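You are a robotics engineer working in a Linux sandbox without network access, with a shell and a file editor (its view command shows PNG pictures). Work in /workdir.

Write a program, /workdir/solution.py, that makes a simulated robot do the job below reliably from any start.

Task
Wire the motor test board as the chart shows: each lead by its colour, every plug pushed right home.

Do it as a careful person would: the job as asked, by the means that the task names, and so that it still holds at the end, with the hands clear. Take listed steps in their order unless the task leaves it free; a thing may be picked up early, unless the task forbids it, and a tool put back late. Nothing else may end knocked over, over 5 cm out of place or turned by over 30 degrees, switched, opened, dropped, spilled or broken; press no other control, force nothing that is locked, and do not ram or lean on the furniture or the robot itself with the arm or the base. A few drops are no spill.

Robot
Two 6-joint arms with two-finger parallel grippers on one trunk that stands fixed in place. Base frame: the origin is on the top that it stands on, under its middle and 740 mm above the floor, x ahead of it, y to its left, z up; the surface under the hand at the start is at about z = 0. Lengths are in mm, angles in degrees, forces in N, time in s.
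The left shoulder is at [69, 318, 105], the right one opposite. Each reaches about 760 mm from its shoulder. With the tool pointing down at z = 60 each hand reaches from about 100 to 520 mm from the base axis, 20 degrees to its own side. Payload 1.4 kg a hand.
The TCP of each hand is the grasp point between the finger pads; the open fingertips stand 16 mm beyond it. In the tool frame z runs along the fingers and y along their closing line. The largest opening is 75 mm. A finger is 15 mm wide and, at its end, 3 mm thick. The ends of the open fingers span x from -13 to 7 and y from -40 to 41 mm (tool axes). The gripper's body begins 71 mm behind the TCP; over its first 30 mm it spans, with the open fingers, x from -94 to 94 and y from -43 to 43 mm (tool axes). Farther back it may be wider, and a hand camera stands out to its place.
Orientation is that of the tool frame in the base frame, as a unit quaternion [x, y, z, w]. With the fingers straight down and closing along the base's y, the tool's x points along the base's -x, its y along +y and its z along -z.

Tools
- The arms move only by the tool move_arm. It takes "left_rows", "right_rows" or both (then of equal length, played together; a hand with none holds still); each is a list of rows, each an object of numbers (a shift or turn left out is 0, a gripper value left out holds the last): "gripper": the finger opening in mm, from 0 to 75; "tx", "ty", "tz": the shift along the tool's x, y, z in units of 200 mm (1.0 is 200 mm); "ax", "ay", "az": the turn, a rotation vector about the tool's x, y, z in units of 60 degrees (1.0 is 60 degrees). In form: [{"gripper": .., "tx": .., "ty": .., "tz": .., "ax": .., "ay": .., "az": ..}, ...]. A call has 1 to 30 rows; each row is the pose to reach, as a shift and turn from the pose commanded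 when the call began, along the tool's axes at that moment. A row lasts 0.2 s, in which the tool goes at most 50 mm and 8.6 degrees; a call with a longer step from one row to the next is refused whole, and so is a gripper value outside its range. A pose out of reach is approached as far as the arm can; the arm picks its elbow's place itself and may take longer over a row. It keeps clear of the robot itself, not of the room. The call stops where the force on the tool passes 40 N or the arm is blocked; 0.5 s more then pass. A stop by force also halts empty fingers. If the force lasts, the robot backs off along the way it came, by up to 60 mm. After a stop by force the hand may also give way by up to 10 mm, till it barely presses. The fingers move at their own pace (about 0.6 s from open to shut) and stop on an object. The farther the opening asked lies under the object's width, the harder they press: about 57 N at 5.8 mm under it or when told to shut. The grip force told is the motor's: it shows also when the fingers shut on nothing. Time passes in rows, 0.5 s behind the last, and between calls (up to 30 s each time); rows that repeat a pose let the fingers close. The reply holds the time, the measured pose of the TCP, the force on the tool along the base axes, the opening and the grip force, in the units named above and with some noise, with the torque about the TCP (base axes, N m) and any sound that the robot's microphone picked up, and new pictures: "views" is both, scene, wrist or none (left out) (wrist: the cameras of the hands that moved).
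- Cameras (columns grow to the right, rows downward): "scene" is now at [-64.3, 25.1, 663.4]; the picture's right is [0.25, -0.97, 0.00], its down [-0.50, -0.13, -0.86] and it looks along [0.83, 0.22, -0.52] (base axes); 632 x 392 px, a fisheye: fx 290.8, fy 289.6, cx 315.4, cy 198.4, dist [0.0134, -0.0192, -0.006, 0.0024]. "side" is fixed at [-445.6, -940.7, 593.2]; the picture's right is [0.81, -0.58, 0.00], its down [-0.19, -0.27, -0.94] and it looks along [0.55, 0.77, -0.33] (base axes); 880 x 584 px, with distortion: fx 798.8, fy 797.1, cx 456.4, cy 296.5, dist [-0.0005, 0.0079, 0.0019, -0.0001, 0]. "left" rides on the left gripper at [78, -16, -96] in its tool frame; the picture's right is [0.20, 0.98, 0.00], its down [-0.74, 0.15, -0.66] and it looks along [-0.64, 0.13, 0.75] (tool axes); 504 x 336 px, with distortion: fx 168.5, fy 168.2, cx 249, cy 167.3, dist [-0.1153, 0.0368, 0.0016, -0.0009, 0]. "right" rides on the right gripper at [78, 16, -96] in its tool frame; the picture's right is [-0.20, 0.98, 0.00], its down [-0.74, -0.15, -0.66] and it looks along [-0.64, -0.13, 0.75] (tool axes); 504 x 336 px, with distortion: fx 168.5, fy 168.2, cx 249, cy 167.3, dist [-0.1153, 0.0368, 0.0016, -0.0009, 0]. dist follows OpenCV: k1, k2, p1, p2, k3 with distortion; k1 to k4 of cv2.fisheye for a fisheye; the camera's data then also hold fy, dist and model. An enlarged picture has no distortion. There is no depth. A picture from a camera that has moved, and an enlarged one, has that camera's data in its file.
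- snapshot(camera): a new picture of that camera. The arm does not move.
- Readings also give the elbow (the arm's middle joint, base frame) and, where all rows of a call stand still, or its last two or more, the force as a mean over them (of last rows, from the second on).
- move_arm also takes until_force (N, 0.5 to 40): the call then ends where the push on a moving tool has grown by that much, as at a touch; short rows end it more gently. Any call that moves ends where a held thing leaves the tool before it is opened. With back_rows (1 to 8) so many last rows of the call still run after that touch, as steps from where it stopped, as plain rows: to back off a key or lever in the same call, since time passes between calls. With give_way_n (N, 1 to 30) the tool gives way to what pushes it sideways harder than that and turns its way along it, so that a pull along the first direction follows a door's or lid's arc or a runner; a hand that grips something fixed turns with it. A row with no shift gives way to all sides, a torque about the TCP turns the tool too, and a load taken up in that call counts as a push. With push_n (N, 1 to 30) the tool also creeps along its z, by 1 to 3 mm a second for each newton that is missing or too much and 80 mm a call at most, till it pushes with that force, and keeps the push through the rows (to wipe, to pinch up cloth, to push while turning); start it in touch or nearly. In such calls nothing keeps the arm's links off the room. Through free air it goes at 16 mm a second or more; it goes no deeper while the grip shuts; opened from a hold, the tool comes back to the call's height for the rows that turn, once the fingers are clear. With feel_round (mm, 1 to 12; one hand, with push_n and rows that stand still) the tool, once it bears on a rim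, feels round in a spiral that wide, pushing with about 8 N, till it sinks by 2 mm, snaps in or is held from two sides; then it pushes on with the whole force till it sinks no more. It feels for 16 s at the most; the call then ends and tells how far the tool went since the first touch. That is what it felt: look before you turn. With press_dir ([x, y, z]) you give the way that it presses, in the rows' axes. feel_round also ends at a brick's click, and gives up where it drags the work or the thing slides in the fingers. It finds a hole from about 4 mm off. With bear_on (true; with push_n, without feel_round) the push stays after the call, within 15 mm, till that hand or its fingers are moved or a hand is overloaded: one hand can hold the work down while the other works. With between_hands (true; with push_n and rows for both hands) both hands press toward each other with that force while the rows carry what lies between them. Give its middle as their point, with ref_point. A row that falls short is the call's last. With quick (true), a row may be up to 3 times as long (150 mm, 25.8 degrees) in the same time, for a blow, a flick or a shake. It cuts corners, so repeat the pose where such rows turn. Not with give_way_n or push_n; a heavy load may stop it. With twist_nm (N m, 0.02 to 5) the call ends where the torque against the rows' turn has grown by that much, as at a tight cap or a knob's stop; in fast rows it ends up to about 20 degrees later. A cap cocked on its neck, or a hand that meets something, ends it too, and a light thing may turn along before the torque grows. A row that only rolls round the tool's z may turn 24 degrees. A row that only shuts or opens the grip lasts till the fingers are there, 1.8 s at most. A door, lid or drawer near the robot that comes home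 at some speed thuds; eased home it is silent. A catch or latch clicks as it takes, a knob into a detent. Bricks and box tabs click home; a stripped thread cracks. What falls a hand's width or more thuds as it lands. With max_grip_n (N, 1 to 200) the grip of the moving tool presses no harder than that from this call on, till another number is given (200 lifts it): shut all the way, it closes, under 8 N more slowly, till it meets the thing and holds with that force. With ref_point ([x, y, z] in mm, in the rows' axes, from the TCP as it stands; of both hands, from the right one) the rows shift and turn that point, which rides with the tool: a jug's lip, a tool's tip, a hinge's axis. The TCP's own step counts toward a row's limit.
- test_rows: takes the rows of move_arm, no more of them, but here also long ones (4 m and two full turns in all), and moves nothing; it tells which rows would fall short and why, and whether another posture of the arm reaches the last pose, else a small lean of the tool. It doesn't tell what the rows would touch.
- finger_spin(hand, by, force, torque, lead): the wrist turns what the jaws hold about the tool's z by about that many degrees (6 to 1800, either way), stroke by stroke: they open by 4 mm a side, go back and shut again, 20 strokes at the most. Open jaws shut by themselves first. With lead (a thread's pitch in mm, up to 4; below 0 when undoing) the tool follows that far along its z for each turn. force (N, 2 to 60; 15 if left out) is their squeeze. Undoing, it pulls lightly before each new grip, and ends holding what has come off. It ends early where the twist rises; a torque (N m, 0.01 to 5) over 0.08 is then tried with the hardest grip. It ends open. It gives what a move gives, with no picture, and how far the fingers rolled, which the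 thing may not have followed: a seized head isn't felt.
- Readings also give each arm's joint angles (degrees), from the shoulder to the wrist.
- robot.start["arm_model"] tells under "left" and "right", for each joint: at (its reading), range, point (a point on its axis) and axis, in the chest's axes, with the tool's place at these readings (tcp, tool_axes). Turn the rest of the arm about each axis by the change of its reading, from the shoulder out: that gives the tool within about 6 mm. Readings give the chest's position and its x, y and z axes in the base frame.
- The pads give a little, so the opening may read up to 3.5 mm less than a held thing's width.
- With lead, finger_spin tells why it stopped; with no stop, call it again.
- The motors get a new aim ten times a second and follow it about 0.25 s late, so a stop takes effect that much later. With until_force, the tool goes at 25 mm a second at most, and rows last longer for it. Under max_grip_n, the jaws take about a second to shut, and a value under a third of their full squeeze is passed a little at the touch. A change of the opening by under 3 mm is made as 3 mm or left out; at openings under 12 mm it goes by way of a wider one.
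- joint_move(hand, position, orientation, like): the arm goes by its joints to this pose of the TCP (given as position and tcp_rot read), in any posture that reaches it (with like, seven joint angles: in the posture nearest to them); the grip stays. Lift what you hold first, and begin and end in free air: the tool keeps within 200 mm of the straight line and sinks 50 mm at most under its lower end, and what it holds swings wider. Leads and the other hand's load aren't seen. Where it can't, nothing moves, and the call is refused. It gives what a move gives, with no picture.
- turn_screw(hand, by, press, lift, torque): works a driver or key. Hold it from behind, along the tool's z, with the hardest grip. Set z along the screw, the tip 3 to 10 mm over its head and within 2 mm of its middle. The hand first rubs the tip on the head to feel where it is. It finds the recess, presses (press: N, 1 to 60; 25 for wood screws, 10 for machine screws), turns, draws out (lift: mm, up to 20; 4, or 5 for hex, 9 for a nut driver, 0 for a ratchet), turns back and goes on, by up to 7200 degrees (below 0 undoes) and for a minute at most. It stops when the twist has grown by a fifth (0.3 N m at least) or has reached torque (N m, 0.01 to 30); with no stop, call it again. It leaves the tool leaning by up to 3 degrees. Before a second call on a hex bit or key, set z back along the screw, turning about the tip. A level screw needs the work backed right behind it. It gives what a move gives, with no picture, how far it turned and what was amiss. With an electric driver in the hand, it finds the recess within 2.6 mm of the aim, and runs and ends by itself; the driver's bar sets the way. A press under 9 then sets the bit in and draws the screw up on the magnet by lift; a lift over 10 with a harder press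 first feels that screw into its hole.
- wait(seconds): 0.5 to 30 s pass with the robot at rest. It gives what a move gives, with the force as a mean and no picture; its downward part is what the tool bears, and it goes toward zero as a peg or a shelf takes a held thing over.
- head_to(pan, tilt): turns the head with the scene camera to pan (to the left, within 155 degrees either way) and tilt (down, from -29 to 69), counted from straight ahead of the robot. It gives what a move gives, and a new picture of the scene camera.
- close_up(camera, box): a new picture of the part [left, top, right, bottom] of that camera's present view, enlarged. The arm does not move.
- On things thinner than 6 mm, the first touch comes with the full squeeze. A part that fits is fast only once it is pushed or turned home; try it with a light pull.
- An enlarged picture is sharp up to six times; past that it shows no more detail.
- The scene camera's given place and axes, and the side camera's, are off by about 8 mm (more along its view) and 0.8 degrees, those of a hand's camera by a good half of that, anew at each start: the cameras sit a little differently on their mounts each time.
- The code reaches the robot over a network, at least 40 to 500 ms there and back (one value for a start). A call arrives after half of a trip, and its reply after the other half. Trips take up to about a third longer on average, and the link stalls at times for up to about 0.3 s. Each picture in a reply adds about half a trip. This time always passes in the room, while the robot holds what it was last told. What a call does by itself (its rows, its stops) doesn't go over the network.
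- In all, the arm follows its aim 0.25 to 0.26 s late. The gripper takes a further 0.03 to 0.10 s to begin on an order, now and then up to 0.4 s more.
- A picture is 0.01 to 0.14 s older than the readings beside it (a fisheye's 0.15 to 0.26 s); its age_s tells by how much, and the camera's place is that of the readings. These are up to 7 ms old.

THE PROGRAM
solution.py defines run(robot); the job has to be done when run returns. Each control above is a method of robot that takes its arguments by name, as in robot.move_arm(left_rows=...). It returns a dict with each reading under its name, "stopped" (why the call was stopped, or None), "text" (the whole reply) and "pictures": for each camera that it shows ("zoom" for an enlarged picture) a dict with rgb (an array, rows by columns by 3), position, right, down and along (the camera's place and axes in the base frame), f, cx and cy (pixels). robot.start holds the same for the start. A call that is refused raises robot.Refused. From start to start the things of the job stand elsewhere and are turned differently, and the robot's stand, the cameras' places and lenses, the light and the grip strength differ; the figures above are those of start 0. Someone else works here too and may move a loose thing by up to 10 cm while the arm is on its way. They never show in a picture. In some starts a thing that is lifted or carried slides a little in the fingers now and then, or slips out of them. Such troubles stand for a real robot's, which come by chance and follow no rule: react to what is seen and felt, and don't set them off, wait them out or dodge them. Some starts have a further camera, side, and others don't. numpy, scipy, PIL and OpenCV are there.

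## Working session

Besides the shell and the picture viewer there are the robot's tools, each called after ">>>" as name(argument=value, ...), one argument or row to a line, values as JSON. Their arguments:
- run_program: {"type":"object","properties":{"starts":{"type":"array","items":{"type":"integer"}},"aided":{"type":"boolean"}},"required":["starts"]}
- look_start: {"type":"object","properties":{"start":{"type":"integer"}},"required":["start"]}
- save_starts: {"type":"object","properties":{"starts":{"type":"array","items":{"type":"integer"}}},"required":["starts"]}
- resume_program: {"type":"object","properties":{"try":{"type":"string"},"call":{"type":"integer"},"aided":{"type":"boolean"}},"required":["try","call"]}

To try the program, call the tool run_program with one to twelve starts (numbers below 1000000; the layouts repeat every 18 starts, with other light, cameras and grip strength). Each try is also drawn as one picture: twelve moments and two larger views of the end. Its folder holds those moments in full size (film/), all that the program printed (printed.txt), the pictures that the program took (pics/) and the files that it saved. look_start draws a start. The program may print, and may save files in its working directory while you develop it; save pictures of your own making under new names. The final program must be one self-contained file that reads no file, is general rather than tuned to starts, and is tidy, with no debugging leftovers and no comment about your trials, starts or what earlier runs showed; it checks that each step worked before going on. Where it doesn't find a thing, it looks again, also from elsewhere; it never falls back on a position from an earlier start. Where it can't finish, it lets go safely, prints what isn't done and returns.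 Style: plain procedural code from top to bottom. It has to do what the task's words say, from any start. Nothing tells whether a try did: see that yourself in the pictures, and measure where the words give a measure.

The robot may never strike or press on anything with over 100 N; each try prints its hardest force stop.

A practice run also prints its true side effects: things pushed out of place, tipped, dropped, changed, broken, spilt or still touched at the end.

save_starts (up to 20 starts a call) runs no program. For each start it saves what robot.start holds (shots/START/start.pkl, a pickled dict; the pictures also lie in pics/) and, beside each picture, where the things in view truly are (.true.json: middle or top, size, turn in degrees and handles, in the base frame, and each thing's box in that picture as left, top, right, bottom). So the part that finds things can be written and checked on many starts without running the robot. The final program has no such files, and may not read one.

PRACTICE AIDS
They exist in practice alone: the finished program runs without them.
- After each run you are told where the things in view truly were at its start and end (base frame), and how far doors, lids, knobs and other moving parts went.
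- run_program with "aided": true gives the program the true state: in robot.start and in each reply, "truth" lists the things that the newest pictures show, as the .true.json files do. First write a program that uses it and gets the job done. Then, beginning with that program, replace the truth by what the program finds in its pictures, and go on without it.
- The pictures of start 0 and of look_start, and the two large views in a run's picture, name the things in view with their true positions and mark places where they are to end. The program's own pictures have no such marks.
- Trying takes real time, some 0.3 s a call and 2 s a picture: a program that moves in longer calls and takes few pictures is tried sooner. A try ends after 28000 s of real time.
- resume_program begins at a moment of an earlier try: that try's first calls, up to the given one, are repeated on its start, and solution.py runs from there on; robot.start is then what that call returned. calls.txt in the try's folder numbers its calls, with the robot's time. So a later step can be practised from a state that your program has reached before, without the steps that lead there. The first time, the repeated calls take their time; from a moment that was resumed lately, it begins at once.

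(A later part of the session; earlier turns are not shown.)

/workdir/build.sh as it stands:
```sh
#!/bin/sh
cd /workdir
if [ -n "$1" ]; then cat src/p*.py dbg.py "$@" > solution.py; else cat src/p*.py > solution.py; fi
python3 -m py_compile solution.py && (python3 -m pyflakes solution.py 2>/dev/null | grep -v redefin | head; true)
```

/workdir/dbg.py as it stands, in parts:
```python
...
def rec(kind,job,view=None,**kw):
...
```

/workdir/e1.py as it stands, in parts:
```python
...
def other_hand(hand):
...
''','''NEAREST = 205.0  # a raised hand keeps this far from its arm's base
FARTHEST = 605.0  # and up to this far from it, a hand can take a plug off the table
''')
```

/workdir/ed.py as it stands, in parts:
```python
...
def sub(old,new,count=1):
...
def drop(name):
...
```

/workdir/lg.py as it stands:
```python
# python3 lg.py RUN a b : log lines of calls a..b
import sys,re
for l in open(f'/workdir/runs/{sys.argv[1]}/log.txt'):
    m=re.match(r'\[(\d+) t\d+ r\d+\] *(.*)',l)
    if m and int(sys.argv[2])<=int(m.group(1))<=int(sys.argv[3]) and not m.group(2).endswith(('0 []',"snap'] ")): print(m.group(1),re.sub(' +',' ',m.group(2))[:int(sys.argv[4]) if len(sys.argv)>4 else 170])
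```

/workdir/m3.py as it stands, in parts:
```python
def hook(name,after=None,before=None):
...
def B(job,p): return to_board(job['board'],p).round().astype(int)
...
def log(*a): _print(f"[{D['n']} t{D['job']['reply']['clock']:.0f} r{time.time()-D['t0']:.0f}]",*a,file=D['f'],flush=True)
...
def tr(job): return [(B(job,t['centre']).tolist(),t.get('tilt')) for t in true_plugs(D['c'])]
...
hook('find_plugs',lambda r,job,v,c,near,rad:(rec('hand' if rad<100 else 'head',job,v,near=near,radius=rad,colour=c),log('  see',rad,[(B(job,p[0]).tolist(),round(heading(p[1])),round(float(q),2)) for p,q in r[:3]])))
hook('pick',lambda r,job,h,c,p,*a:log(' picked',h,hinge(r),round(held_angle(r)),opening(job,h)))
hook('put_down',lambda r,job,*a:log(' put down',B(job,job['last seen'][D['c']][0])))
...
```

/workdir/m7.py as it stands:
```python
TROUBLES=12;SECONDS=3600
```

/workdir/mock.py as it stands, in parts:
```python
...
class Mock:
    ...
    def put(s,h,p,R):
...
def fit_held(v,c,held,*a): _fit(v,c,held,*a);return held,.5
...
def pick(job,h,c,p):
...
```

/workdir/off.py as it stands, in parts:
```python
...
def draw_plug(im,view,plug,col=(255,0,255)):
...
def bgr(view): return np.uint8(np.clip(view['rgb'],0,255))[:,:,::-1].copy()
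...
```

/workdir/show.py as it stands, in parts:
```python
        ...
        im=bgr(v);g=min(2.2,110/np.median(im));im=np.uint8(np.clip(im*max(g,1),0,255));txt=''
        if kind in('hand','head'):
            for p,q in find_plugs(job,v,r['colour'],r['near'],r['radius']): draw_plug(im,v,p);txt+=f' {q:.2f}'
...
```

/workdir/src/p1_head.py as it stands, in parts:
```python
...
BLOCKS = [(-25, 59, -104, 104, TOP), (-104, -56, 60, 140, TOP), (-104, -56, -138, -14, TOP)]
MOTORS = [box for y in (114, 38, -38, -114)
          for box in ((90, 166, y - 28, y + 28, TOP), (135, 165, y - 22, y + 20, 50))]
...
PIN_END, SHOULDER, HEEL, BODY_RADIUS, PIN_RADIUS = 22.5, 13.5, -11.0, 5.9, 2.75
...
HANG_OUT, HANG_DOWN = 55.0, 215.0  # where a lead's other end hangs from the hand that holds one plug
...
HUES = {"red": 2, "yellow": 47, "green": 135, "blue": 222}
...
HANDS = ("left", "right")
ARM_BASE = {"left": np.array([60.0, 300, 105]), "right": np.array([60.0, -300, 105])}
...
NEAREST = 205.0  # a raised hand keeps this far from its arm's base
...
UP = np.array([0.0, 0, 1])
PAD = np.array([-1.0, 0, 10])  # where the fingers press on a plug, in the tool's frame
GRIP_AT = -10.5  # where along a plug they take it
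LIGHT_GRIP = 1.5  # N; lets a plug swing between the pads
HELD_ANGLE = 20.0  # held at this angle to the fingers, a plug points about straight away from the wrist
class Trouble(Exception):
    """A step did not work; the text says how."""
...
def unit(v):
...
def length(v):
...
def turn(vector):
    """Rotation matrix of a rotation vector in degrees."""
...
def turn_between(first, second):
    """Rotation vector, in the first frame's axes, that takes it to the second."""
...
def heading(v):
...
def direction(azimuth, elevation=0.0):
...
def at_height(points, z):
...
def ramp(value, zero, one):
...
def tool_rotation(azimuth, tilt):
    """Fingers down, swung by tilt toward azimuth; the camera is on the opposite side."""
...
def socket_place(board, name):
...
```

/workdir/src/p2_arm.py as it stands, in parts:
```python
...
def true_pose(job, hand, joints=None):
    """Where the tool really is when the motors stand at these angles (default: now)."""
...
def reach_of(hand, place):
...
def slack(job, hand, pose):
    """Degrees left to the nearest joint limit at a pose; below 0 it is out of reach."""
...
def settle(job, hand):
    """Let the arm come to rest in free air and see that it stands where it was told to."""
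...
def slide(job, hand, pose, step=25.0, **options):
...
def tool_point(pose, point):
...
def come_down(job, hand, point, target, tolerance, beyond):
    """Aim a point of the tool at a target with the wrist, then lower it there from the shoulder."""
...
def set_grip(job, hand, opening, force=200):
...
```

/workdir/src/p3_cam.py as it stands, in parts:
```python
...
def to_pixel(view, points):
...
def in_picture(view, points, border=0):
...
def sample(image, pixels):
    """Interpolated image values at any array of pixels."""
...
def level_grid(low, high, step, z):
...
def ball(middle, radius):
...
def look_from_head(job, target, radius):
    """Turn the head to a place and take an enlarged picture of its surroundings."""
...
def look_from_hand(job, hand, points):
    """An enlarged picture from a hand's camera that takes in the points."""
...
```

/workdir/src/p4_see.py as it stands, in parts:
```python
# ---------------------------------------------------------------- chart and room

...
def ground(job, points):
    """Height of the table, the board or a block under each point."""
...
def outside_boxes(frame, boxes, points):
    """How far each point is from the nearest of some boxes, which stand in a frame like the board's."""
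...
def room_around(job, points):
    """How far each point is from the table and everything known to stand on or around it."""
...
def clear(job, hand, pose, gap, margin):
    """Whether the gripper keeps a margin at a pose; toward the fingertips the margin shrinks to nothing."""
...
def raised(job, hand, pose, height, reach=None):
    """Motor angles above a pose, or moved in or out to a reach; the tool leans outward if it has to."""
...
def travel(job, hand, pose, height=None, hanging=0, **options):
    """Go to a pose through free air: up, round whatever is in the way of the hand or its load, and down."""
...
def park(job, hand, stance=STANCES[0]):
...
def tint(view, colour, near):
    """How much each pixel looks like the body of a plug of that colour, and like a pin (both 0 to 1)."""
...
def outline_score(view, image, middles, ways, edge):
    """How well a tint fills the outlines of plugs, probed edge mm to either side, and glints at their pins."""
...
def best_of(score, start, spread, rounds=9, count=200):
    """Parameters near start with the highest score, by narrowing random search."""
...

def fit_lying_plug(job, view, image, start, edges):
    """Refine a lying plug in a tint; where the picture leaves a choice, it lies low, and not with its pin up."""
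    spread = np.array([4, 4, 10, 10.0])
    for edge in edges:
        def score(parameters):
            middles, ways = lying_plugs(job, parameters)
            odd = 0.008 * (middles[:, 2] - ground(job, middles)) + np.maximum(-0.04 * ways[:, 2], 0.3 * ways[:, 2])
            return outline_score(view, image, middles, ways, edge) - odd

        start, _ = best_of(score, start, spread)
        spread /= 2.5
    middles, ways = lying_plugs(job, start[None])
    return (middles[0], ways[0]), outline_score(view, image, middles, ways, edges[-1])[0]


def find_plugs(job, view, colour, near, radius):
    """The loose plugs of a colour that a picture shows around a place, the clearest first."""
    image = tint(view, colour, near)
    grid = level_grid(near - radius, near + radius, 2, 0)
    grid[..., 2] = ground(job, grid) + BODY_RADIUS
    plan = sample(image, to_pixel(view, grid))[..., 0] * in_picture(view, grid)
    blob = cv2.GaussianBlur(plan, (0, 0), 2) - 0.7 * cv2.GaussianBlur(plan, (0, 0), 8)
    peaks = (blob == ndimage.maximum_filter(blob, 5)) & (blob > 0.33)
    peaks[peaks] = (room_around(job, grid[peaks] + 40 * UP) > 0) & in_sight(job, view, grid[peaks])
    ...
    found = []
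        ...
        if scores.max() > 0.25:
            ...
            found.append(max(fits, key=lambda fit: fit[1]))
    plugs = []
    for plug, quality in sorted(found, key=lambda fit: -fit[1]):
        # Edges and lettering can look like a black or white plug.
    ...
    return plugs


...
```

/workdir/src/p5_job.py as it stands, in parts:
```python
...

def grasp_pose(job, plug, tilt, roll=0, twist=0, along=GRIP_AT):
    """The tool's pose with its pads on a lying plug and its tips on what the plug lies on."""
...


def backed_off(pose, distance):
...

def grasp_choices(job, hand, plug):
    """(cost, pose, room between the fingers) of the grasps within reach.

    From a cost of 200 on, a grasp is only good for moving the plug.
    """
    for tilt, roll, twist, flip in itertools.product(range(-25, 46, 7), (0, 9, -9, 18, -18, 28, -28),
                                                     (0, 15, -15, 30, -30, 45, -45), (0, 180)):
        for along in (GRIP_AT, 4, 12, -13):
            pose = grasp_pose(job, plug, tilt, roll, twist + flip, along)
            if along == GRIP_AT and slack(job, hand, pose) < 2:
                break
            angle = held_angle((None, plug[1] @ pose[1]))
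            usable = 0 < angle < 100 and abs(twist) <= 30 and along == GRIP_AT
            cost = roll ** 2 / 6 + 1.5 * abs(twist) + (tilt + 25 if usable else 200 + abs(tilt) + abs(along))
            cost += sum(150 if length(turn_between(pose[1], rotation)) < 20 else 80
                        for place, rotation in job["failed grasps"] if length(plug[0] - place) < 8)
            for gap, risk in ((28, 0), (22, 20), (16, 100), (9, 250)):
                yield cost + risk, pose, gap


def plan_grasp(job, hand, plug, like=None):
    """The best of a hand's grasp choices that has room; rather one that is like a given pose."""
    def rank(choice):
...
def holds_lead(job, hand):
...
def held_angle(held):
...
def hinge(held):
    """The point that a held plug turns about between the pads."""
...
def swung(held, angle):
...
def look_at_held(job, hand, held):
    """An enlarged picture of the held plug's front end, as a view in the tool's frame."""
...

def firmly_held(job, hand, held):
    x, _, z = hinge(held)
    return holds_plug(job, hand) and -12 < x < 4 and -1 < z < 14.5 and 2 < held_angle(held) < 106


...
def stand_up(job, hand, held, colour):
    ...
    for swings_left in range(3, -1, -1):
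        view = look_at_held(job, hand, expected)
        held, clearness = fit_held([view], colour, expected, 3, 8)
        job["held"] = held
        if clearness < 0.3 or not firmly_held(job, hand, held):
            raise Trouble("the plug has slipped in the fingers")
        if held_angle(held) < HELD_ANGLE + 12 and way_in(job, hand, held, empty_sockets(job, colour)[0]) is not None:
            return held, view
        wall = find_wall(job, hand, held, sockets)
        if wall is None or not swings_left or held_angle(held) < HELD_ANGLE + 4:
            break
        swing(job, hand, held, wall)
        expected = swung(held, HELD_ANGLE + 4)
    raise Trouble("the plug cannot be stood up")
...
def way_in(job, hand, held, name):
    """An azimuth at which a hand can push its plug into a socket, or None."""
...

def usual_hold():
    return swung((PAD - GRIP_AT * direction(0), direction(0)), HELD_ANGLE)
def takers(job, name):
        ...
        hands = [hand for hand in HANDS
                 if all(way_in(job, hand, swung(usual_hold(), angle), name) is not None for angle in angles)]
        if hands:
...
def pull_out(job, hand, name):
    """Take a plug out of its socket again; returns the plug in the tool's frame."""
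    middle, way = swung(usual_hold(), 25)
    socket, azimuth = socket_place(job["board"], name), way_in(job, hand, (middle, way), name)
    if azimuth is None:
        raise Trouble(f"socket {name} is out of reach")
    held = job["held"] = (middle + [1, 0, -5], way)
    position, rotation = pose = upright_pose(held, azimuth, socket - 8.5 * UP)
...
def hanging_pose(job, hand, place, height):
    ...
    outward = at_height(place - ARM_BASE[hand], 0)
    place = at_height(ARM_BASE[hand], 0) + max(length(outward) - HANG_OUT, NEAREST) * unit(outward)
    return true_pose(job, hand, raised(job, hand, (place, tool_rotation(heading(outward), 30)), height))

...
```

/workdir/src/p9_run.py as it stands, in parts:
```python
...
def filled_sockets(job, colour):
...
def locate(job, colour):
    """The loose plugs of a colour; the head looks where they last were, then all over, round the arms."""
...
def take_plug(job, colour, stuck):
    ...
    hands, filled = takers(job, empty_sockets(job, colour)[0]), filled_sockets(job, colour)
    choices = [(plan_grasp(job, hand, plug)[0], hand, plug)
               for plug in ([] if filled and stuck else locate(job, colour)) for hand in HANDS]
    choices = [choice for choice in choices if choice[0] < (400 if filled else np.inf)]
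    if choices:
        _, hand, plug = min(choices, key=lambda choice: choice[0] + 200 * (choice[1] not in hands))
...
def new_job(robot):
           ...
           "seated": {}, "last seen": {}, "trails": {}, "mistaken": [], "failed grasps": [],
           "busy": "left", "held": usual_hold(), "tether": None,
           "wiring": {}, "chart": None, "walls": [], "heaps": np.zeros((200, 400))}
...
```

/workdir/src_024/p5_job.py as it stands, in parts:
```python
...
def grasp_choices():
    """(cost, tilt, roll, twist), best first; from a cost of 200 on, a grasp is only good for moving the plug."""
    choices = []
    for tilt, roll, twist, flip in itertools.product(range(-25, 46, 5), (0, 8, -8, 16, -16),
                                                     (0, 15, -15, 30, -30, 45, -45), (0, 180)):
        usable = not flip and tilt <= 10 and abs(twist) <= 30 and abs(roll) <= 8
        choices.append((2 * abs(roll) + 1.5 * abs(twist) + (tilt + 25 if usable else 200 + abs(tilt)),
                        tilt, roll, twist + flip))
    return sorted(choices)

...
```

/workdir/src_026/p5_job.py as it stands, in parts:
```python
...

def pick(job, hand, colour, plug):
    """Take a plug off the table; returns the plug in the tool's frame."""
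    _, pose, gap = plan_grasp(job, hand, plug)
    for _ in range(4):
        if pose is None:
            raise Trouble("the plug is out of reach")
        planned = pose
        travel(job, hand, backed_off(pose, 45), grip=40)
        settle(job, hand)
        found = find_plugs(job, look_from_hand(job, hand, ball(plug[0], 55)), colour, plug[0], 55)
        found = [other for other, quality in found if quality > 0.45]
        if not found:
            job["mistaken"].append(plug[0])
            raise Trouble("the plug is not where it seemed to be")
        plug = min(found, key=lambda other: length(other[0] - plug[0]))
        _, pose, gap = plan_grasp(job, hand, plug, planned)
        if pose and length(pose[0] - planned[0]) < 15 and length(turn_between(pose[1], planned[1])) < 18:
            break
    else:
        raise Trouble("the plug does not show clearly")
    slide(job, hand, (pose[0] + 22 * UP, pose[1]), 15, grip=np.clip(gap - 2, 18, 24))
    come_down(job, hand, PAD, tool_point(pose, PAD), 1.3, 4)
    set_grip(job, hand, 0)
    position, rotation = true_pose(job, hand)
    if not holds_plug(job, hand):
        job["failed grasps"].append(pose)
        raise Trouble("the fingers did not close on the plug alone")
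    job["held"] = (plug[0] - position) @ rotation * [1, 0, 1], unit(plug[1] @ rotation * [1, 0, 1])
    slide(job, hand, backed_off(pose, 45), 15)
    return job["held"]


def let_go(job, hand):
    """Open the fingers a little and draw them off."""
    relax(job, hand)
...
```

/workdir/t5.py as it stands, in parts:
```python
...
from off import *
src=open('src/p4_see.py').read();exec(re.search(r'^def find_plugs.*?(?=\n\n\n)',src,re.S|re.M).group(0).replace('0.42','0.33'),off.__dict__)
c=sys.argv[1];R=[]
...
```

View /workdir/v/a.png

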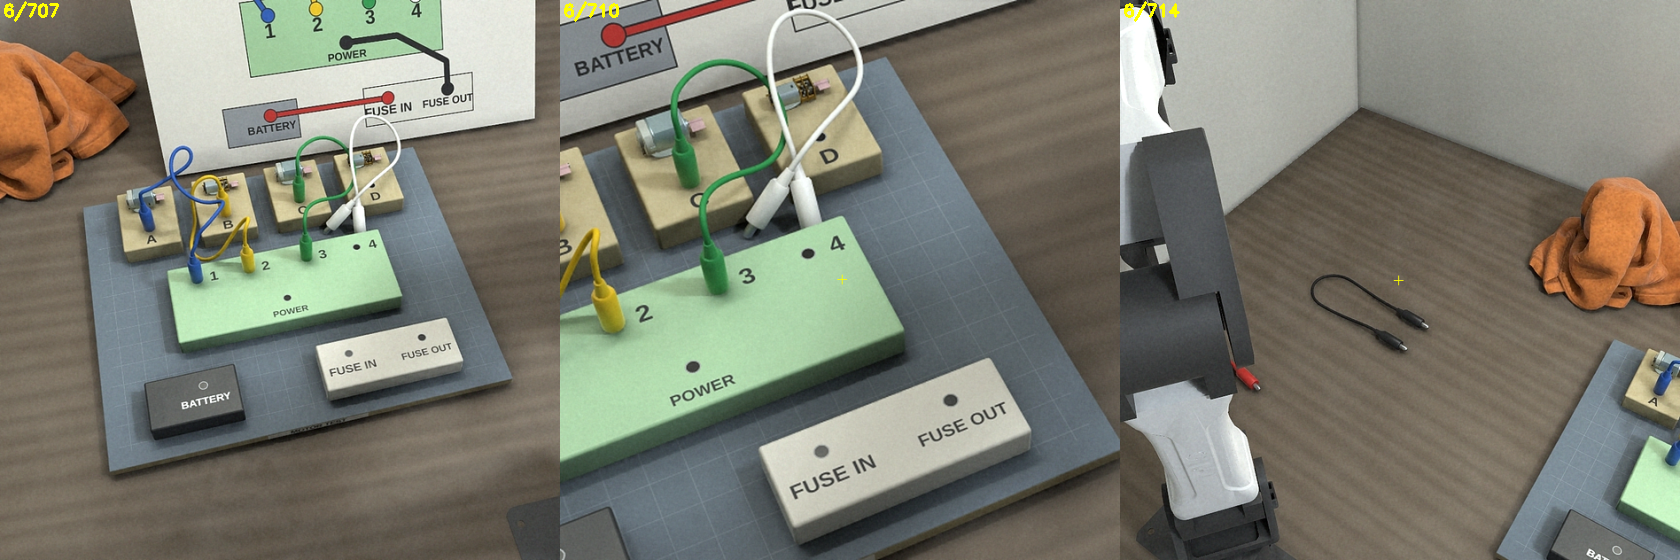

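```bash
cd /workdir && cp -r src src_044 && mkdir -p old && mv src/p6_cloth.py old/ && cat ed.py && cat > e.py <<'E'
from ed import *
sub('''PAD = np.array([-1.0, 0, 10])  # where the fingers press on a plug, in the tool's frame
GRIP_AT = -10.5  # where along a plug they take it
''','''PAD = np.array([-0.5, 0, 10])  # where the fingers press on a plug's heel, in the tool's frame
''')
sub('''FARTHEST = 605.0  # and up to this far from it, a hand can take a plug off the table
''','')
put('''def distinct_plugs(job, fits, colour):
    """Those fits that are clear enough and no repeat of a better one, the clearest first."""
    plugs = []
    for plug, quality in sorted(fits, key=lambda fit: -fit[1]):
        # Edges and lettering can look like a black or white plug.
        doubtful = colour not in HUES and outside_boxes(job["board"], BLOCKS + MOTORS, at_height(plug[0], 0)) < 12
        least = (0.52 if colour == "white" else 0.4) + 0.11 * doubtful
        if quality > least and all(length(plug[0] - other[0]) > 14 for other, _ in plugs):
            plugs.append((plug, quality))
    return plugs
''','fit_lying_plug')
s=open('src/p4_see.py').read()
a=s.index('    plugs = []\n    for plug, quality in sorted(found');b=s.index('# ------',a)
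s=s[:a]+'''    return distinct_plugs(job, found, colour)


def fit_plug_in_space(views, images, spot):
    """The plug that fits two views best round a spot, and how well; of two likely ways its pin points down."""
    ray = unit(spot - np.mean([view["place"] for view in views], 0))

    def plugs(parameters):
        return spot + at_height(parameters, 0) + parameters[:, 2:3] * ray, direction(*parameters.T[3:])

    def score(parameters, edge):
        middles, ways = plugs(parameters)
        fits = [outline_score(view, image, middles, ways, edge) for view, image in zip(views, images)]
        return np.mean(fits, 0) - 0.2 * np.maximum(ways[:, 2] - 0.1, 0)

    trials = np.array([[0, 0, depth, azimuth, elevation] for depth in (-6, 0, 6) for azimuth in range(0, 360, 12)
                       for elevation in (15, 0, -15, -30, -45, -60, -75)], float)
    start, fits = trials[score(trials, 2.5).argmax()], []
    fine = np.clip(1.4 * length(spot - views[0]["place"]) / views[0]["lens"][0, 0], 0.8, 1.8)
    for best in (start, start * [1, 1, 1, 1, -1] + [0, 0, 0, 180, 0]):
        for edge, scale in ((2.5, 1), (1.8, 0.6), (fine, 0.3)):
            best, quality = best_of(lambda each: score(each, edge), best, scale * np.array([4, 4, 6, 10, 14]), 7, 150)
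        middles, ways = plugs(best[None])
        fits.append(((middles[0], ways[0]), quality))
    return max(fits, key=lambda fit: fit[1])


def triangulate_plugs(job, views, colour, near, radius):
    """The loose plugs of a colour that two pictures show around a place, however they lie, lean or hang."""
    images = [tint(view, colour, near) for view in views]
    grid = np.array([level_grid(near - radius, near + radius, 2.5, z) for z in range(0, 80, 3)])
    solid = np.min([sample(image, to_pixel(view, grid))[..., 0] * in_picture(view, grid)
                    for view, image in zip(views, images)], 0)
    blob = ndimage.gaussian_filter(solid, (0, 1.6, 1.6)) - 0.7 * ndimage.gaussian_filter(solid, (0, 6.4, 6.4))
    peaks = (blob == ndimage.maximum_filter(blob, (9, 7, 7))) & (blob > 0.33)
    peaks[peaks] = (grid[peaks][:, 2] > ground(job, grid[peaks]) - 16) & (room_around(job, grid[peaks] + 40 * UP) > 0)
    fits = [fit_plug_in_space(views, images, spot) for spot in grid[peaks][np.argsort(-blob[peaks])[:radius // 8]]]
    seated = [socket_place(job["board"], name) + 14 * UP for name in job["seated"]]
    return distinct_plugs(job, [fit for fit in fits if all(length((fit[0][0] - middle) / [1, 1, 2]) > 11
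                                                           for middle in seated)], colour)


def look_closely(job, hand, colour, pose, near, radius):
    """Take a hand to a pose and find the plugs round a place, in a picture from there and one from beside it."""
    sides = [(pose[0] + shift * pose[1][:, 1] + rise * UP, pose[1]) for rise in (15, 0) for shift in (45, -45, 30, -30)]
    views = []
    for stop in (max(sides, key=lambda side: (clear(job, hand, side, 40, 15), slack(job, hand, side) > 0)), pose):
        travel(job, hand, stop, grip=40)
        settle(job, hand)
        views.append(look_from_hand(job, hand, ball(near, radius)))
    return triangulate_plugs(job, views, colour, near, radius)


'''+s[b:]
open('src/p4_see.py','w').write(s)
put('''def grasp_pose(job, plug, tilt, roll=0, twist=0, along=HEEL):
    """The tool's pose with its pads on a loose plug and its tips as low as the plug's underside."""
    azimuth = heading(plug[1]) + 180 + twist
    rotation = turn(roll * direction(azimuth)) @ tool_rotation(azimuth, tilt)
    grip = plug[0] + along * plug[1]
    corners = grip + (list(itertools.product((-3, 5), (-4, 4), (16,))) - PAD) @ rotation.T
    floor = np.clip(ground(job, corners).max(), grip[2] - BODY_RADIUS, grip[2] - 3)
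    return grip - rotation @ PAD + (floor - corners[:, 2].min()) * UP, rotation
''')
put('''def as_held(pose, plug):
    """A plug in the tool's frame, once the fingers have shut on it at a pose."""
    way = unit(plug[1] @ pose[1] * [1, 0, 1])
    return (plug[0] + HEEL * plug[1] - pose[0]) @ pose[1] * [1, 0, 1] - HEEL * way, way
''','grasp_pose')
put('''def grasp_choices(job, hand, plug):
    """(cost, pose, room between the fingers) of the grasps within reach.

    From a cost of 200 on, a grasp is only good for moving the plug.
    """
    lying = hinge(plug)[2] < ground(job, hinge(plug)) + 11
    for tilt, roll, twist in itertools.product(range(-25, 46, 7), (0, 9, -9, 18, -18, 28, -28), range(0, 360, 15)):
        first = grasp_pose(job, plug, tilt, roll, twist)
        skew = np.degrees(np.arcsin(min(abs(plug[1] @ first[1][:, 1]), 1)))
        if skew > 46 or slack(job, hand, first) < 2:
            continue
        awkward = roll ** 2 / (3 if lying else 12) + 1.5 * skew
        awkward += sum(150 if length(turn_between(first[1], rotation)) < 20 else 80
                       for place, rotation in job["failed grasps"] if length(plug[0] - place) < 8)
        held = as_held(first, plug)
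        costs = [(200 + abs(tilt) + abs(along) + 3 * max(HEEL - along, 0),
                  grasp_pose(job, plug, tilt, roll, twist, along)) for along in (-7, 4, 12, -18, -27)]
        if 10 < held_angle(held) < 100 and skew < 31 and swings_safely(held):
            costs.append((abs(held_angle(held) - HELD_ANGLE) - 45, first))
        for (cost, pose), (gap, risk) in itertools.product(costs, ((28, 0), (22, 20), (16, 100), (9, 250))):
            yield awkward + cost + risk, pose, gap
''')
put('''def pick(job, hand, colour, plug):
    """Take up a loose plug; returns the plug in the tool's frame."""
    _, pose, gap = plan_grasp(job, hand, plug)
    for _ in range(4):
        if pose is None:
            raise Trouble("the plug is out of reach")
        planned = pose
        found = look_closely(job, hand, colour, backed_off(pose, 45), plug[0], 55)
        if not found:
            job["mistaken"].append(plug[0])
            raise Trouble("the plug is not where it seemed to be")
        plug, _ = min(found, key=lambda other: length(other[0][0] - plug[0]) - 60 * other[1])
        _, pose, gap = plan_grasp(job, hand, plug, planned)
        if pose and length(pose[0] - planned[0]) < 20 and length(turn_between(pose[1], planned[1])) < 22:
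            break
    else:
        raise Trouble("the plug does not show clearly")
    slide(job, hand, (pose[0] + 22 * UP, pose[1]), 15, grip=np.clip(gap - 2, 18, 24))
    come_down(job, hand, PAD, tool_point(pose, PAD), 1.3, 4)
    if abs(pose[1][2, 1]) > 0.1:
        set_grip(job, hand, 15)
        come_down(job, hand, PAD, tool_point(pose, PAD), 2.5, 4)
    set_grip(job, hand, 0)
    if not holds_lead(job, hand):
        job["failed grasps"].append((plug[0], pose[1]))
        raise Trouble("the fingers did not close on the plug alone")
    job["held"] = as_held(true_pose(job, hand), plug)
    position, rotation = backed_off(pose, 45)
    for name in filled_sockets(job, colour):
        job["tether"] = socket_place(job["board"], name) + 45 * UP
        position = position + 0.08 * at_height(job["tether"] - position, 0)
    slide(job, hand, (position, rotation), 15)
    return job["held"]
''')
put('''def held_at(point, angle):
    way = turn([0, angle, 0]) @ UP
    return point - HEEL * way, way
''','hinge')
drop('swung');drop('usual_hold')
sub('swung(held, HELD_ANGLE + 4)','held_at(hinge(held), HELD_ANGLE + 4)')
sub('swung(usual_hold(), angle)','held_at(PAD, angle)')
sub('"held": usual_hold()','"held": held_at(PAD, HELD_ANGLE)')
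sub('''    middle, way = swung(usual_hold(), 25)
    socket, azimuth = socket_place(job["board"], name), way_in(job, hand, (middle, way), name)
''','''    socket, azimuth = socket_place(job["board"], name), way_in(job, hand, held_at(PAD, 25), name)
''')
sub('(middle + [1, 0, -5], way)','held_at(PAD - [2, 0, 5], 25)')
put('''def swings_safely(held):
    """Whether a plug's hinge keeps clear of the pads' edges, above all of the sloping one that it creeps toward."""
    x, _, z = hinge(held)
    return z < 13 and z - x < 15.5
''','firmly_held')
put('''def see_held(job, hand, colour, expected):
    """The held plug and a view that shows it; the hand moves a little if something is in the way."""
    fits = []
    for looks_left in range(2, -1, -1):
        view = look_at_held(job, hand, expected)
        fits.append((*fit_held([view], colour, expected, 3, 8), view))
        if fits[-1][1] > 0.5 or not looks_left:
            break
        position, rotation = true_pose(job, hand)
        travel(job, hand, true_pose(job, hand, raised(job, hand, (position, rotation), position[2] + 30)))
    held, clearness, view = max(fits, key=lambda fit: fit[1])
    job["held"] = held
    if clearness < 0.3 or not firmly_held(job, hand, held):
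        raise Trouble("the plug has slipped in the fingers")
    return held, view
''','swings_safely')
sub('''        view = look_at_held(job, hand, expected)
        held, clearness = fit_held([view], colour, expected, 3, 8)
        job["held"] = held
        if clearness < 0.3 or not firmly_held(job, hand, held):
            raise Trouble("the plug has slipped in the fingers")
        if held_angle(held) <''','''        held, view = see_held(job, hand, colour, expected)
        if held_angle(held) <''')
sub('if wall is None or not swings_left or held_angle(held) < HELD_ANGLE + 4:','if wall is None or not swings_left or held_angle(held) < HELD_ANGLE + 4 or not swings_safely(held):')
sub('-12 < x < 4 and','-12 < x < 4.5 and')
sub('''    place = at_height(ARM_BASE[hand], 0) + max(length(outward) - HANG_OUT, NEAREST) * unit(outward)
    return true_pose(job, hand, raised(job, hand, (place, tool_rotation(heading(outward), 30)), height))''','''    reach = max(length(outward) - HANG_OUT, NEAREST)
    rotation = tool_rotation(heading(outward), 30 + 28 * ramp(reach, 390, 540))
    return true_pose(job, hand, raised(job, hand, (at_height(ARM_BASE[hand], 0) + reach * unit(outward), rotation), height))''')
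put('''def search_by_hand(job, colour):
    """The loose plugs of a colour that a hand's camera shows from above where they last were."""
    for place in job["last seen"].get(colour, []):
        place = at_height(place, 20)
        hand = min(HANDS, key=lambda each: reach_of(each, place))
        outward = unit(at_height(place - ARM_BASE[hand], 0))
        poses = [true_pose(job, hand, raised(job, hand, (place - back * outward, tool_rotation(heading(outward), 10)), 180))
                 for back in (30, 70, 110, 150)]
        park(job, other_hand(hand))
        found = look_closely(job, hand, colour, max(poses, key=lambda pose: clear(job, hand, pose, 40, 25)), place, 170)
        if found:
            return [plug for plug, quality in found[:2] if quality > 0.8 * found[0][1]]
    return []
''','locate')
sub('''    choices = [(plan_grasp(job, hand, plug)[0], hand, plug)
               for plug in ([] if filled and stuck else locate(job, colour)) for hand in HANDS]
    choices = [choice for choice in choices if choice[0] < (400 if filled else np.inf)]
    if choices:''','''    choices = []
    for search in () if filled and stuck else (search_by_hand, locate) if job["tries"] == 3 else (locate, search_by_hand):
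        choices = [(plan_grasp(job, hand, plug)[0], hand, plug) for plug in search(job, colour) for hand in HANDS]
        choices = [choice for choice in choices if choice[0] < (430 if filled else np.inf)]
        if choices:
            break
    if choices:''')
E
python3 e.py; grep -n "GRIP_AT\|swung\|usual_hold" src/*.py; cat mock.py | head -60
```

```text
import glob
def sub(old,new,count=1):
    hits=[f for f in sorted(glob.glob('/workdir/src/p*.py')) if old in open(f).read()]
    assert len(hits)==1,(len(hits),old[:70])
    s=open(hits[0]).read();assert count==0 or s.count(old)==count,(s.count(old),old[:70])
    open(hits[0],'w').write(s.replace(old,new))
def put(code,after=None):
    """replace (or add after another) top-level functions"""
    import re
    for part in re.split(r'\n\n\n(?=def )',code.strip('\n')):
        name=re.match(r'def (\w+)',part).group(1)
        def find(n):
            for f in sorted(glob.glob('/workdir/src/p*.py')):
                s=open(f).read();m=re.search(r'^def '+n+r'\(.*?(?=\n\n\n\S|\n*\Z)',s,re.S|re.M)
                if m: return f,s,m
        hit=find(name)
        if hit: f,s,m=hit;s=s[:m.start()]+part+s[m.end():]
        else: f,s,m=find(after);s=s[:m.end()]+'\n\n\n'+part+s[m.end():]
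        open(f,'w').write(s);after=name
def drop(name):
    import re
    for f in sorted(glob.glob('/workdir/src/p*.py')):
        s=open(f).read();open(f,'w').write(re.sub(r'^def '+name+r'\(.*?(\n\n\n(?=\S)|\n*\Z)','',s,flags=re.S|re.M))
src/p1_head.py:123:    """Fingers down, swung by tilt toward azimuth; the camera is on the opposite side."""
# kinematic smoke test: python3 mock.py [run prefix]
import sys,io,os
exec(open('off.py').read())
class Mock:
    class Refused(Exception): pass
    def __init__(s,job): s.job=job;s.r=dict(job['reply']);s.start=s.r;s.n=0;s.bad=0
    def rep(s,**k): s.n+=1;return dict(s.r,stopped=None,**{'text':''}|k)
    def put(s,h,p,R):
        s.r[h+'_position']=p;s.r[h+'_tcp_rot']=Rotation.from_matrix(R).as_quat()
    def move_arm(s,left_rows=None,right_rows=None,**k):
        h='left' if left_rows else 'right';rows=left_rows or right_rows;s.r['clock']+=.2*len(rows)+.7
        s.put(h,*pose_of(h,s.job['command'][h]))
        if 'gripper' in rows[0]: s.r[h+'_opening']=max(10.5,rows[0]['gripper'])
        return s.rep(text='heard: pop' if sys._getframe(3).f_code.co_name=='pull_out' else 'heard: snap')
    def joint_move(s,hand,position,orientation,like): s.put(hand,position,Rotation.from_quat(orientation).as_matrix());return s.rep()
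    def wait(s,**k): return s.rep()
    def head_to(s,**k): return s.rep(pictures=s.job['whole'])
    def close_up(s,camera,box): return s.rep(pictures={'zoom':s.job['whole'][camera]})
def touch_and_look(job,h,held,c,v,s,az,side): travel(job,h,upright_pose(held,az,s+12*UP));return held,s
_find,_fit,_put,_lay,_pick=find_plugs,fit_held,put_down,lay_other_plug,pick
def find_plugs(job,view,c,near,rad):
    _find(job,view,c,near,min(rad,60));return [(p,1) for p in W[c] if length(p[0]-near)<rad+100]
def fit_held(v,c,held,*a): _fit(v,c,held,*a);return held,.5
def put_down(job,h,held,c,t):
    _put(job,h,held,c,t);p=job['last seen'][c][0];W[c]=[(p,unit(at_height(true_pose(job,h)[1]@held[1],0)))];out.append(f'put{to_board(job["board"],p)[:2].astype(int)}')
def lay_other_plug(job,h,c,s):
    _lay(job,h,c,s);p=job['last seen'][c][0];W[c]=[(p,unit(at_height(p-socket_place(job['board'],s[0]),0)))];out.append(f'lay{to_board(job["board"],p)[:2].astype(int)}')
def pick(job,h,c,p):
    held=_pick(job,h,c,p);out.append(f'{h[0]}{held_angle(held):.0f}');return held
_np,_tb=next_plug,track_board;once=set()
def track_board(job): b=job['board'];v=_tb(job);job['board']=b;return v
def inspect(job): [park(job,h) for h in HANDS]
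def next_plug(job,c,s):
    s=len(sys.argv)>2 and bool(filled_sockets(job,c)) and (d,c) not in once
    if s: once.add((d,c));out.append('PULL')
    _np(job,c,s)
for d in sorted(glob.glob('runs/'+sys.argv[1]+'*')):
    job,_=pickle.load(open(min(glob.glob(d+'/job*.pkl'),key=lambda f:int(f.split('job')[1][:-4])),'rb'))
    job['robot']=Mock(job);job['robot'].start=dict(job['reply'],pictures=job['whole'])
    for k,v in new_job(job['robot']).items(): job.setdefault(k,v)
    import json
    if isinstance(job['chart'],list): job['chart']=(job['board'],job['chart'][0])
    remember_board(job)
    T=sum((json.load(open(f))['things'] for f in glob.glob(f"shots/{int(d.split('start')[1])%18}/pics/*scene.true.json")),[]);W={}
    for c in COLOURS:
        l=[np.array(t['centre']) for t in T if t['name']==c+' lead'][0];P=[np.array(t['centre']) for t in T if t['name']==c+' plug'] or [l+[0,82,3]]
        W[c]=[(p,unit(at_height(np.mean(P,0)-l,0))) for p in P]
    t0=time.time();out=[]
    for c in lead_order(job): out.append('| '+c);wire(job,c)
    print(d[5:],job['board'],len(job['seated']),round(job['reply']['clock']),f'cpu {time.time()-t0:.0f}',*out)
```

```bash
cd /workdir && python3 - <<'E'
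s=open('m3.py').read()
s=s.replace("hook('pick',","""def stereo(r,job,vs,c,near,rad):
    rec('hand',job,vs[1],near=near,radius=rad,colour=c,other=dict(vs[0],rgb=np.uint8(np.clip(vs[0]['rgb']+.5,0,255))))
    log('  ste',rad,[(B(job,p[0]).tolist(),round(heading(p[1])),round(np.degrees(np.arccos(-p[1][2]))),round(float(q),2)) for p,q in r[:3]],'T',[t for t in tr(job) if length(t[0]-B(job,near))<rad+20])
hook('triangulate_plugs',stereo)
def hang(r,job,h,pose,height=None,hanging=0,**k):
    if hanging and HANG: rec('end',job,look_from_head(job,true_pose(job,h)[0]-100*UP,170))
HANG=1
hook('travel',hang)
hook('pick',""",1)
open('m3.py','w').write(s)
s=open('mock.py').read()
s=s.replace("def fit_held(v","_tri=triangulate_plugs\ndef triangulate_plugs(job,views,c,near,rad):\n    _tri(job,views,c,near,rad);return [(p,1) for p in W[c] if length(p[0]-near)<rad+100]\ndef fit_held(v")
s=s.replace("    t0=time.time();out=[]\n","    t0=time.time();out=[];job['last seen']['red']=[socket_place(job['board'],'B')];search_by_hand(job,'red');job['last seen'].clear()\n")
open('mock.py','w').write(s)
s=open('show.py').read()
s=s.replace("        if kind in('hand','head'):","""        if 'other' in r:
            o=dict(r['other'],rgb=np.float32(r['other']['rgb']));i2=np.uint8(np.clip(bgr(o)*max(g,1),0,255))
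            for p,q in triangulate_plugs(job,[o,v],r['colour'],r['near'],r['radius']): draw_plug(im,v,p);draw_plug(i2,o,p);txt+=f' {q:.2f}'
            im=np.hstack([i2,im])
        elif kind in('hand','head'):""")
open('show.py','w').write(s)
E
OMP_NUM_THREADS=1 timeout 550 python3 mock.py 034_start1 x 2>&1 | tail; python3 lg.py 034_start1 800 1090 130 | grep -v -E "down \[ ?-?[0-9]+\.|touch|free|anchor|plan|>>|see 360" | head -64
```

```text
034_start1 [292.3 191.5   1.2] 12 1440 cpu 55 | yellow l118 put[100 320] l66 lay[ 18 151] PULL lay[ 18 151] l63 | green r87 put[-100 -320] l66 lay[  38 -166] PULL lay[  38 -166] l73 | blue l85 lay[ 72 257] PULL lay[ 30 237] l64 | white r69 put[-100 -320] l66 lay[  38 -242] PULL lay[ -27 -157] l64 | black l84 lay[-207  -44] PULL lay[-207  -44] l61 | red l77 lay[-130  228] PULL lay[-174  -19] l61
034_start13 [273.8 308.    1.7] 12 1409 cpu 58 | yellow l133 put[ 50 320] l66 lay[ 31 161] PULL lay[ 31 161] l65 | green r66 put[  50 -320] l66 lay[  37 -165] PULL lay[  37 -165] l72 | blue l92 lay[ 59 252] PULL lay[ 19 228] l65 | white r66 put[  50 -320] l66 lay[  37 -241] PULL lay[  37 -241] l66 | black l92 lay[-215 -150] PULL lay[-215 -150] l61 | red l93 lay[-180  193] PULL lay[-180  193] l65
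805 see 180 [([117, 424, 6], -76, 1.0), ([75, 415, 6], -77, 0.97)]
810 see 55 [([119, 420, 6], -76, 1.1), ([78, 412, 6], -77, 1.1)]
814 shut 10.4 [1.9 0.4 1.6]
815 picked left [-5.7 0. 11.4] 85 10.7
817 laid [ 89 262 30]
821 held [-5.9 0.2 10.9] 82.8 exp 85.0 0.83 10.7 [([66, 88, 58], 55), ([116, 194, 9], 76)]
835 swung at [59 90 21] 2 28,19,1.3,11.5 28,21,2.3,11.5 27,21,3.5,11.5 27,21,4.6,11.5 26,22,5.9,11.5 23,21,6.9,11.5 10,20,4.7,11.5 -8,
836 held [-5.8 -1.4 3.4] -4.6 exp 24.0 0.36 9.6 [([61, 89, 65], 30), ([113, 196, 9], 72)]
836 !! blue lead: the plug has slipped in the fingers
841 put down [ 50 250 6]
845 == blue ['A', '1'] 
847 see 180 [([59, 231, 6], -73, 1.07), ([90, 195, 7], -4, 0.63)]
850 see 55 [([62, 228, 6], -75, 1.09)]
854 shut 10.4 [1.8 1.9 2.3]
855 picked left [-5. 0. 11.] 64 10.4
857 laid [ 45 246 30]
861 held [-4.8 -0. 10. ] 65.0 exp 63.7 0.7 10.4 [([65, 88, 61], 46), ([43, 239, 6], 90)]
873 swung at [59 90 21] 2 23,21,0.4,11.1 21,24,1.7,11.1 19,24,2.9,11.1 17,26,3.8,11.1 11,28,3.8,11.1 2,29,3.5,11.1
874 held [-6.2 -0.6 8.1] 28.8 exp 24.0 0.65 10.0 [([65, 87, 61], 8), ([42, 239, 6], 90)]
878 held [-6.4 -0.6 8.3] 28.9 exp 28.8 0.66 10.0 [([116, 122, 53], 1), ([46, 239, 6], 90)]
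892 push True [-0.2 1.1 -8.5] ['snap'] 1.7/4 5.5/11 10.8/15 15.4/19
899 == blue ['1'] 
901 see 180 [([50, 240, 9], 159, 0.87)]
904 see 55 [([53, 241, 11], 147, 0.93)]
909 shut 10.0 [-0.2 0.1 -0.4]
910 picked left [-5.8 0. 10.2] 93 10.0
914 held [-7.4 -0.3 10.2] 74.7 exp 92.8 0.65 10.0 [([108, 110, 44], 0), ([73, 90, 56], 33)]
927 swung at [ 39 104 21] 92 25,18,-0.6,10.7 23,19,0.0,10.7 21,22,0.1,10.7 17,25,-0.0,10.7 8,28,-0.3,11.1 1,30,0.3,10.7
928 held [-7.7 0.1 9.4] 20.8 exp 24.0 0.76 10.0 [([108, 110, 44], 0), ([30, 112, 65], 1)]
932 held [-7.8 0.1 9.3] 20.9 exp 20.8 0.73 10.0 [([108, 110, 44], 0), ([36, 65, 53], 1)]
940 push True [ 0.4 0.2 -8.4] ['snap'] 3.2/6 4.9/13 9.7/14 12.6/20
947 == white ['D', '4'] 
955 see 180 [([269, -459, 6], 110, 0.92), ([311, -449, 6], 110, 0.89)]
958 see 55 [([307, -436, 6], 110, 1.1), ([268, -449, 6], 109, 1.1)]
963 shut 10.0 [ 1.8 -1.1 -3.5]
964 picked right [-3.9 0. 5.2] 65 10.0
970 put down [-100 -320 6]
975 == white ['D', '4'] 
977 see 180 [([-103, -345, 8], -38, 1.09), ([-36, -329, 9], -34, 1.02)]
981 see 55 [([-99, -341, 7], -41, 1.1)]
986 shut 10.0 [ 0.6 -3.3 4. ]
987 picked left [-8.6 0. 10.7] 59 10.0
989 laid [ 37 -242 30]
1006 !! white lead: stopped in row 1 (left hand): the held thing left the tool; the commanded pose is now the measured one
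1013 == white ['D', '4'] 
1015 see 180 [([44, -223, 6], -143, 0.76)]
1018 see 55 [([45, -223, 6], -145, 1.1)]
1022 shut 10.0 [ 0. -1.9 2.3]
1023 picked left [-7. 0. 11.5] 79 10.0
1025 laid [ -28 -156 30]
1042 swung at [ 59 -90 21] 2 27,17,0.3,10.7 26,18,2.2,10.7 25,19,3.5,10.7 23,20,4.6,10.7 16,22,4.0,10.7 9,26,3.7,11.1 1,29,3.7,11.1
1059 push True [-0.3 -1.1 -8.7] ['snap'] 0.8/1 5.0/12 10.4/15 10.9/21
1066 == white ['4'] 
1068 see 180 [([29, -118, 20], -177, 0.6)]
1075 see 55 [([31, -112, 18], 171, 0.67)]
1078 see 55 []
1078 !! white lead: the plug is not where it seemed to be
1085 == white ['4'] 
```

```bash
cd /workdir && ./build.sh m3.py m7.py
```

```text
(no output)
```

>>> run_program(
  starts=[0,1,9,13],
  aided=true,
)

```text
start 0: the program ran to its end; ended at 842 s after 489 calls; force stops 0; side effects: none; picture: runs/045_start0/film.png
truly, at the start (base frame, mm): red lead middle [134.0, 759.0, 3.0]; red plug middle [107.0, 679.0, 6.0], turned -5.0 degrees; red plug middle [149.0, 676.0, 6.0], turned 176.0 degrees; black lead middle [316.0, 774.0, 3.0]; black plug middle [285.0, 695.0, 6.0], turned -7.0 degrees; black plug middle [327.0, 690.0, 6.0], turned 174.0 degrees; blue lead middle [493.0, 672.0, 3.0]; blue plug middle [467.0, 592.0, 6.0], turned -4.0 degrees; blue plug middle [509.0, 589.0, 6.0], turned 177.0 degrees; yellow lead middle [424.0, 684.0, 3.0]; yellow plug middle [394.0, 605.0, 6.0], turned -8.0 degrees; yellow plug middle [435.0, 600.0, 6.0], turned 174.0 degrees; green lead middle [449.0, -236.0, 3.0]; green plug middle [414.0, -159.0, 6.0], turned -170.0 degrees; green plug middle [455.0, -152.0, 6.0], turned 10.0 degrees; white lead middle [531.0, -347.0, 3.0]
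truly, at the end (base frame, mm): red lead middle [134.0, 759.0, 3.0]; red plug middle [107.0, 679.0, 6.0], turned -5.0 degrees; red plug middle [149.0, 676.0, 6.0], turned 176.0 degrees; black lead middle [316.0, 774.0, 3.0]; black plug middle [285.0, 695.0, 6.0], turned -7.0 degrees; black plug middle [327.0, 690.0, 6.0], turned 174.0 degrees; blue lead middle [493.0, 672.0, 3.0]; blue plug middle [467.0, 592.0, 6.0], turned -4.0 degrees; blue plug middle [509.0, 589.0, 6.0], turned 177.0 degrees; yellow lead middle [431.0, 241.0, 70.0]; yellow plug middle [361.0, 232.0, 44.0], turned 55.0 degrees; yellow plug middle [436.0, 242.0, 44.0], turned 149.0 degrees; green lead middle [222.0, -51.0, 17.0]; green plug middle [219.0, -132.0, 8.0], turned 50.0 degrees; green plug middle [320.0, -74.0, 6.0], turned 68.0 degrees; white lead middle [531.0, -347.0, 3.0]
2 seated 12 troubles 607 s

start 1: the program ran to its end; ended at 1381 s after 961 calls; force stops 0; side effects: none; picture: runs/045_start1/film.png
truly, at the start (base frame, mm): red lead middle [21.0, 741.0, 3.0]; red plug middle [48.0, 661.0, 6.0], turned 32.0 degrees; red plug middle [83.0, 684.0, 6.0], turned -147.0 degrees; black lead middle [271.0, 739.0, 3.0]; black plug middle [241.0, 660.0, 6.0], turned -7.0 degrees; black plug middle [283.0, 655.0, 6.0], turned 175.0 degrees; blue lead middle [354.0, 688.0, 3.0]; blue plug middle [352.0, 603.0, 6.0], turned 12.0 degrees; blue plug middle [393.0, 613.0, 6.0], turned -167.0 degrees; yellow lead middle [489.0, 766.0, 3.0]; yellow plug middle [452.0, 690.0, 6.0], turned -13.0 degrees; yellow plug middle [493.0, 682.0, 6.0], turned 168.0 degrees; green lead middle [352.0, -252.0, 3.0]; green plug middle [336.0, -169.0, 6.0], turned 177.0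 degrees; green plug middle [378.0, -172.0, 6.0], turned -4.0 degrees; white lead middle [612.0, -326.0, 3.0]
truly, at the end (base frame, mm): red lead middle [21.0, 741.0, 3.0]; red plug middle [48.0, 661.0, 6.0], turned 32.0 degrees; red plug middle [83.0, 684.0, 6.0], turned -147.0 degrees; black lead middle [271.0, 739.0, 3.0]; black plug middle [241.0, 660.0, 6.0], turned -7.0 degrees; black plug middle [283.0, 655.0, 6.0], turned 175.0 degrees; blue lead middle [377.0, 262.0, 86.0]; blue plug middle [398.0, 305.0, 44.0], turned 160.0 degrees; blue plug middle [326.0, 267.0, 44.0], turned -73.0 degrees; yellow lead middle [404.0, 311.0, 43.0]; yellow plug middle [364.0, 392.0, 7.0], turned 6.0 degrees; yellow plug middle [400.0, 229.0, 44.0], turned -167.0 degrees; green lead middle [386.0, 120.0, 69.0]; green plug middle [402.0, 153.0, 44.0], turned -88.0 degrees; green plug middle [328.0, 161.0, 44.0], turned 176.0 degrees; white lead middle [200.0, -81.0, 12.0]
5 seated 12 troubles 1241 s

start 9: the program ran to its end; ended at 441 s after 265 calls; force stops 0; side effects: none; picture: runs/045_start9/film.png
truly, at the start (base frame, mm): red lead middle [155.0, 516.0, 3.0]; red plug middle [153.0, 432.0, 6.0], turned 12.0 degrees; red plug middle [194.0, 441.0, 6.0], turned -167.0 degrees; black lead middle [312.0, 469.0, 3.0]; black plug middle [271.0, 395.0, 6.0], turned -15.0 degrees; black plug middle [312.0, 385.0, 6.0], turned 166.0 degrees; blue lead middle [490.0, 428.0, 3.0]; blue plug middle [466.0, 347.0, 6.0], turned -3.0 degrees; blue plug middle [508.0, 345.0, 6.0], turned 178.0 degrees; yellow lead middle [505.0, 489.0, 4.0]; yellow plug middle [482.0, 407.0, 6.0], turned -7.0 degrees; yellow plug middle [523.0, 406.0, 6.0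], turned -2.0 degrees; green lead middle [454.0, -535.0, 3.0]; green plug middle [434.0, -453.0, 6.0], turned -180.0 degrees; green plug middle [476.0, -453.0, 6.0], turned -1.0 degrees; white lead middle [568.0, -617.0, 3.0]
truly, at the end (base frame, mm): red lead middle [155.0, 516.0, 3.0]; red plug middle [153.0, 432.0, 6.0], turned 12.0 degrees; red plug middle [194.0, 441.0, 6.0], turned -167.0 degrees; black lead middle [312.0, 469.0, 3.0]; black plug middle [271.0, 395.0, 6.0], turned -15.0 degrees; black plug middle [312.0, 385.0, 6.0], turned 166.0 degrees; blue lead middle [490.0, 428.0, 3.0]; blue plug middle [466.0, 347.0, 6.0], turned -3.0 degrees; blue plug middle [508.0, 345.0, 6.0], turned 178.0 degrees; yellow lead middle [505.0, 489.0, 4.0]; yellow plug middle [482.0, 407.0, 6.0], turned -7.0 degrees; yellow plug middle [523.0, 406.0, 6.0], turned -2.0 degrees; green lead middle [454.0, -535.0, 3.0]; green plug middle [434.0, -453.0, 6.0], turned -180.0 degrees; green plug middle [476.0, -453.0, 6.0], turned -1.0 degrees; white lead middle [568.0, -617.0, 3.0]
0 seated 12 troubles 330 s

start 13: the program ran to its end; ended at 1654 s after 885 calls; force stops 0; side effects: none; picture: runs/045_start13/film.png
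truly, at the start (base frame, mm): red lead middle [156.0, 825.0, 3.0]; red plug middle [138.0, 743.0, 6.0], turned -178.0 degrees; red plug middle [178.0, 744.0, 6.0], turned -12.0 degrees; black lead middle [222.0, 787.0, 3.0]; black plug middle [244.0, 705.0, 6.0], turned 22.0 degrees; black plug middle [280.0, 725.0, 6.0], turned 26.0 degrees; blue lead middle [432.0, 708.0, 3.0]; blue plug middle [421.0, 625.0, 6.0], turned 6.0 degrees; blue plug middle [462.0, 629.0, 6.0], turned -173.0 degrees; yellow lead middle [556.0, 798.0, 3.0]; yellow plug middle [500.0, 735.0, 6.0], turned -27.0 degrees; yellow plug middle [537.0, 716.0, 6.0], turned 154.0 degrees; green lead middle [408.0, -209.0, 3.0]; green plug middle [368.0, -135.0, 6.0], turned -165.0 degrees; green plug middle [408.0, -125.0, 6.0], turned 14.0 degrees; white lead middle [519.0, -250.0, 3.0]
truly, at the end (base frame, mm): red lead middle [156.0, 825.0, 3.0]; red plug middle [138.0, 743.0, 6.0], turned -178.0 degrees; red plug middle [178.0, 744.0, 6.0], turned -12.0 degrees; black lead middle [222.0, 787.0, 3.0]; black plug middle [244.0, 705.0, 6.0], turned 22.0 degrees; black plug middle [280.0, 725.0, 6.0], turned 26.0 degrees; blue lead middle [431.0, 711.0, 3.0]; blue plug middle [421.0, 625.0, 6.0], turned 7.0 degrees; blue plug middle [462.0, 634.0, 6.0], turned -175.0 degrees; yellow lead middle [411.0, 577.0, 3.0]; yellow plug middle [358.0, 621.0, 6.0], turned 30.0 degrees; yellow plug middle [340.0, 623.0, 8.0], turned 165.0 degrees; green lead middle [269.0, -89.0, 9.0]; green plug middle [316.0, -24.0, 6.0], turned -30.0 degrees; green plug middle [332.0, -144.0, 6.0], turned -137.0 degrees; white lead middle [519.0, -250.0, 3.0]
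0 seated 12 troubles 1022 s
```

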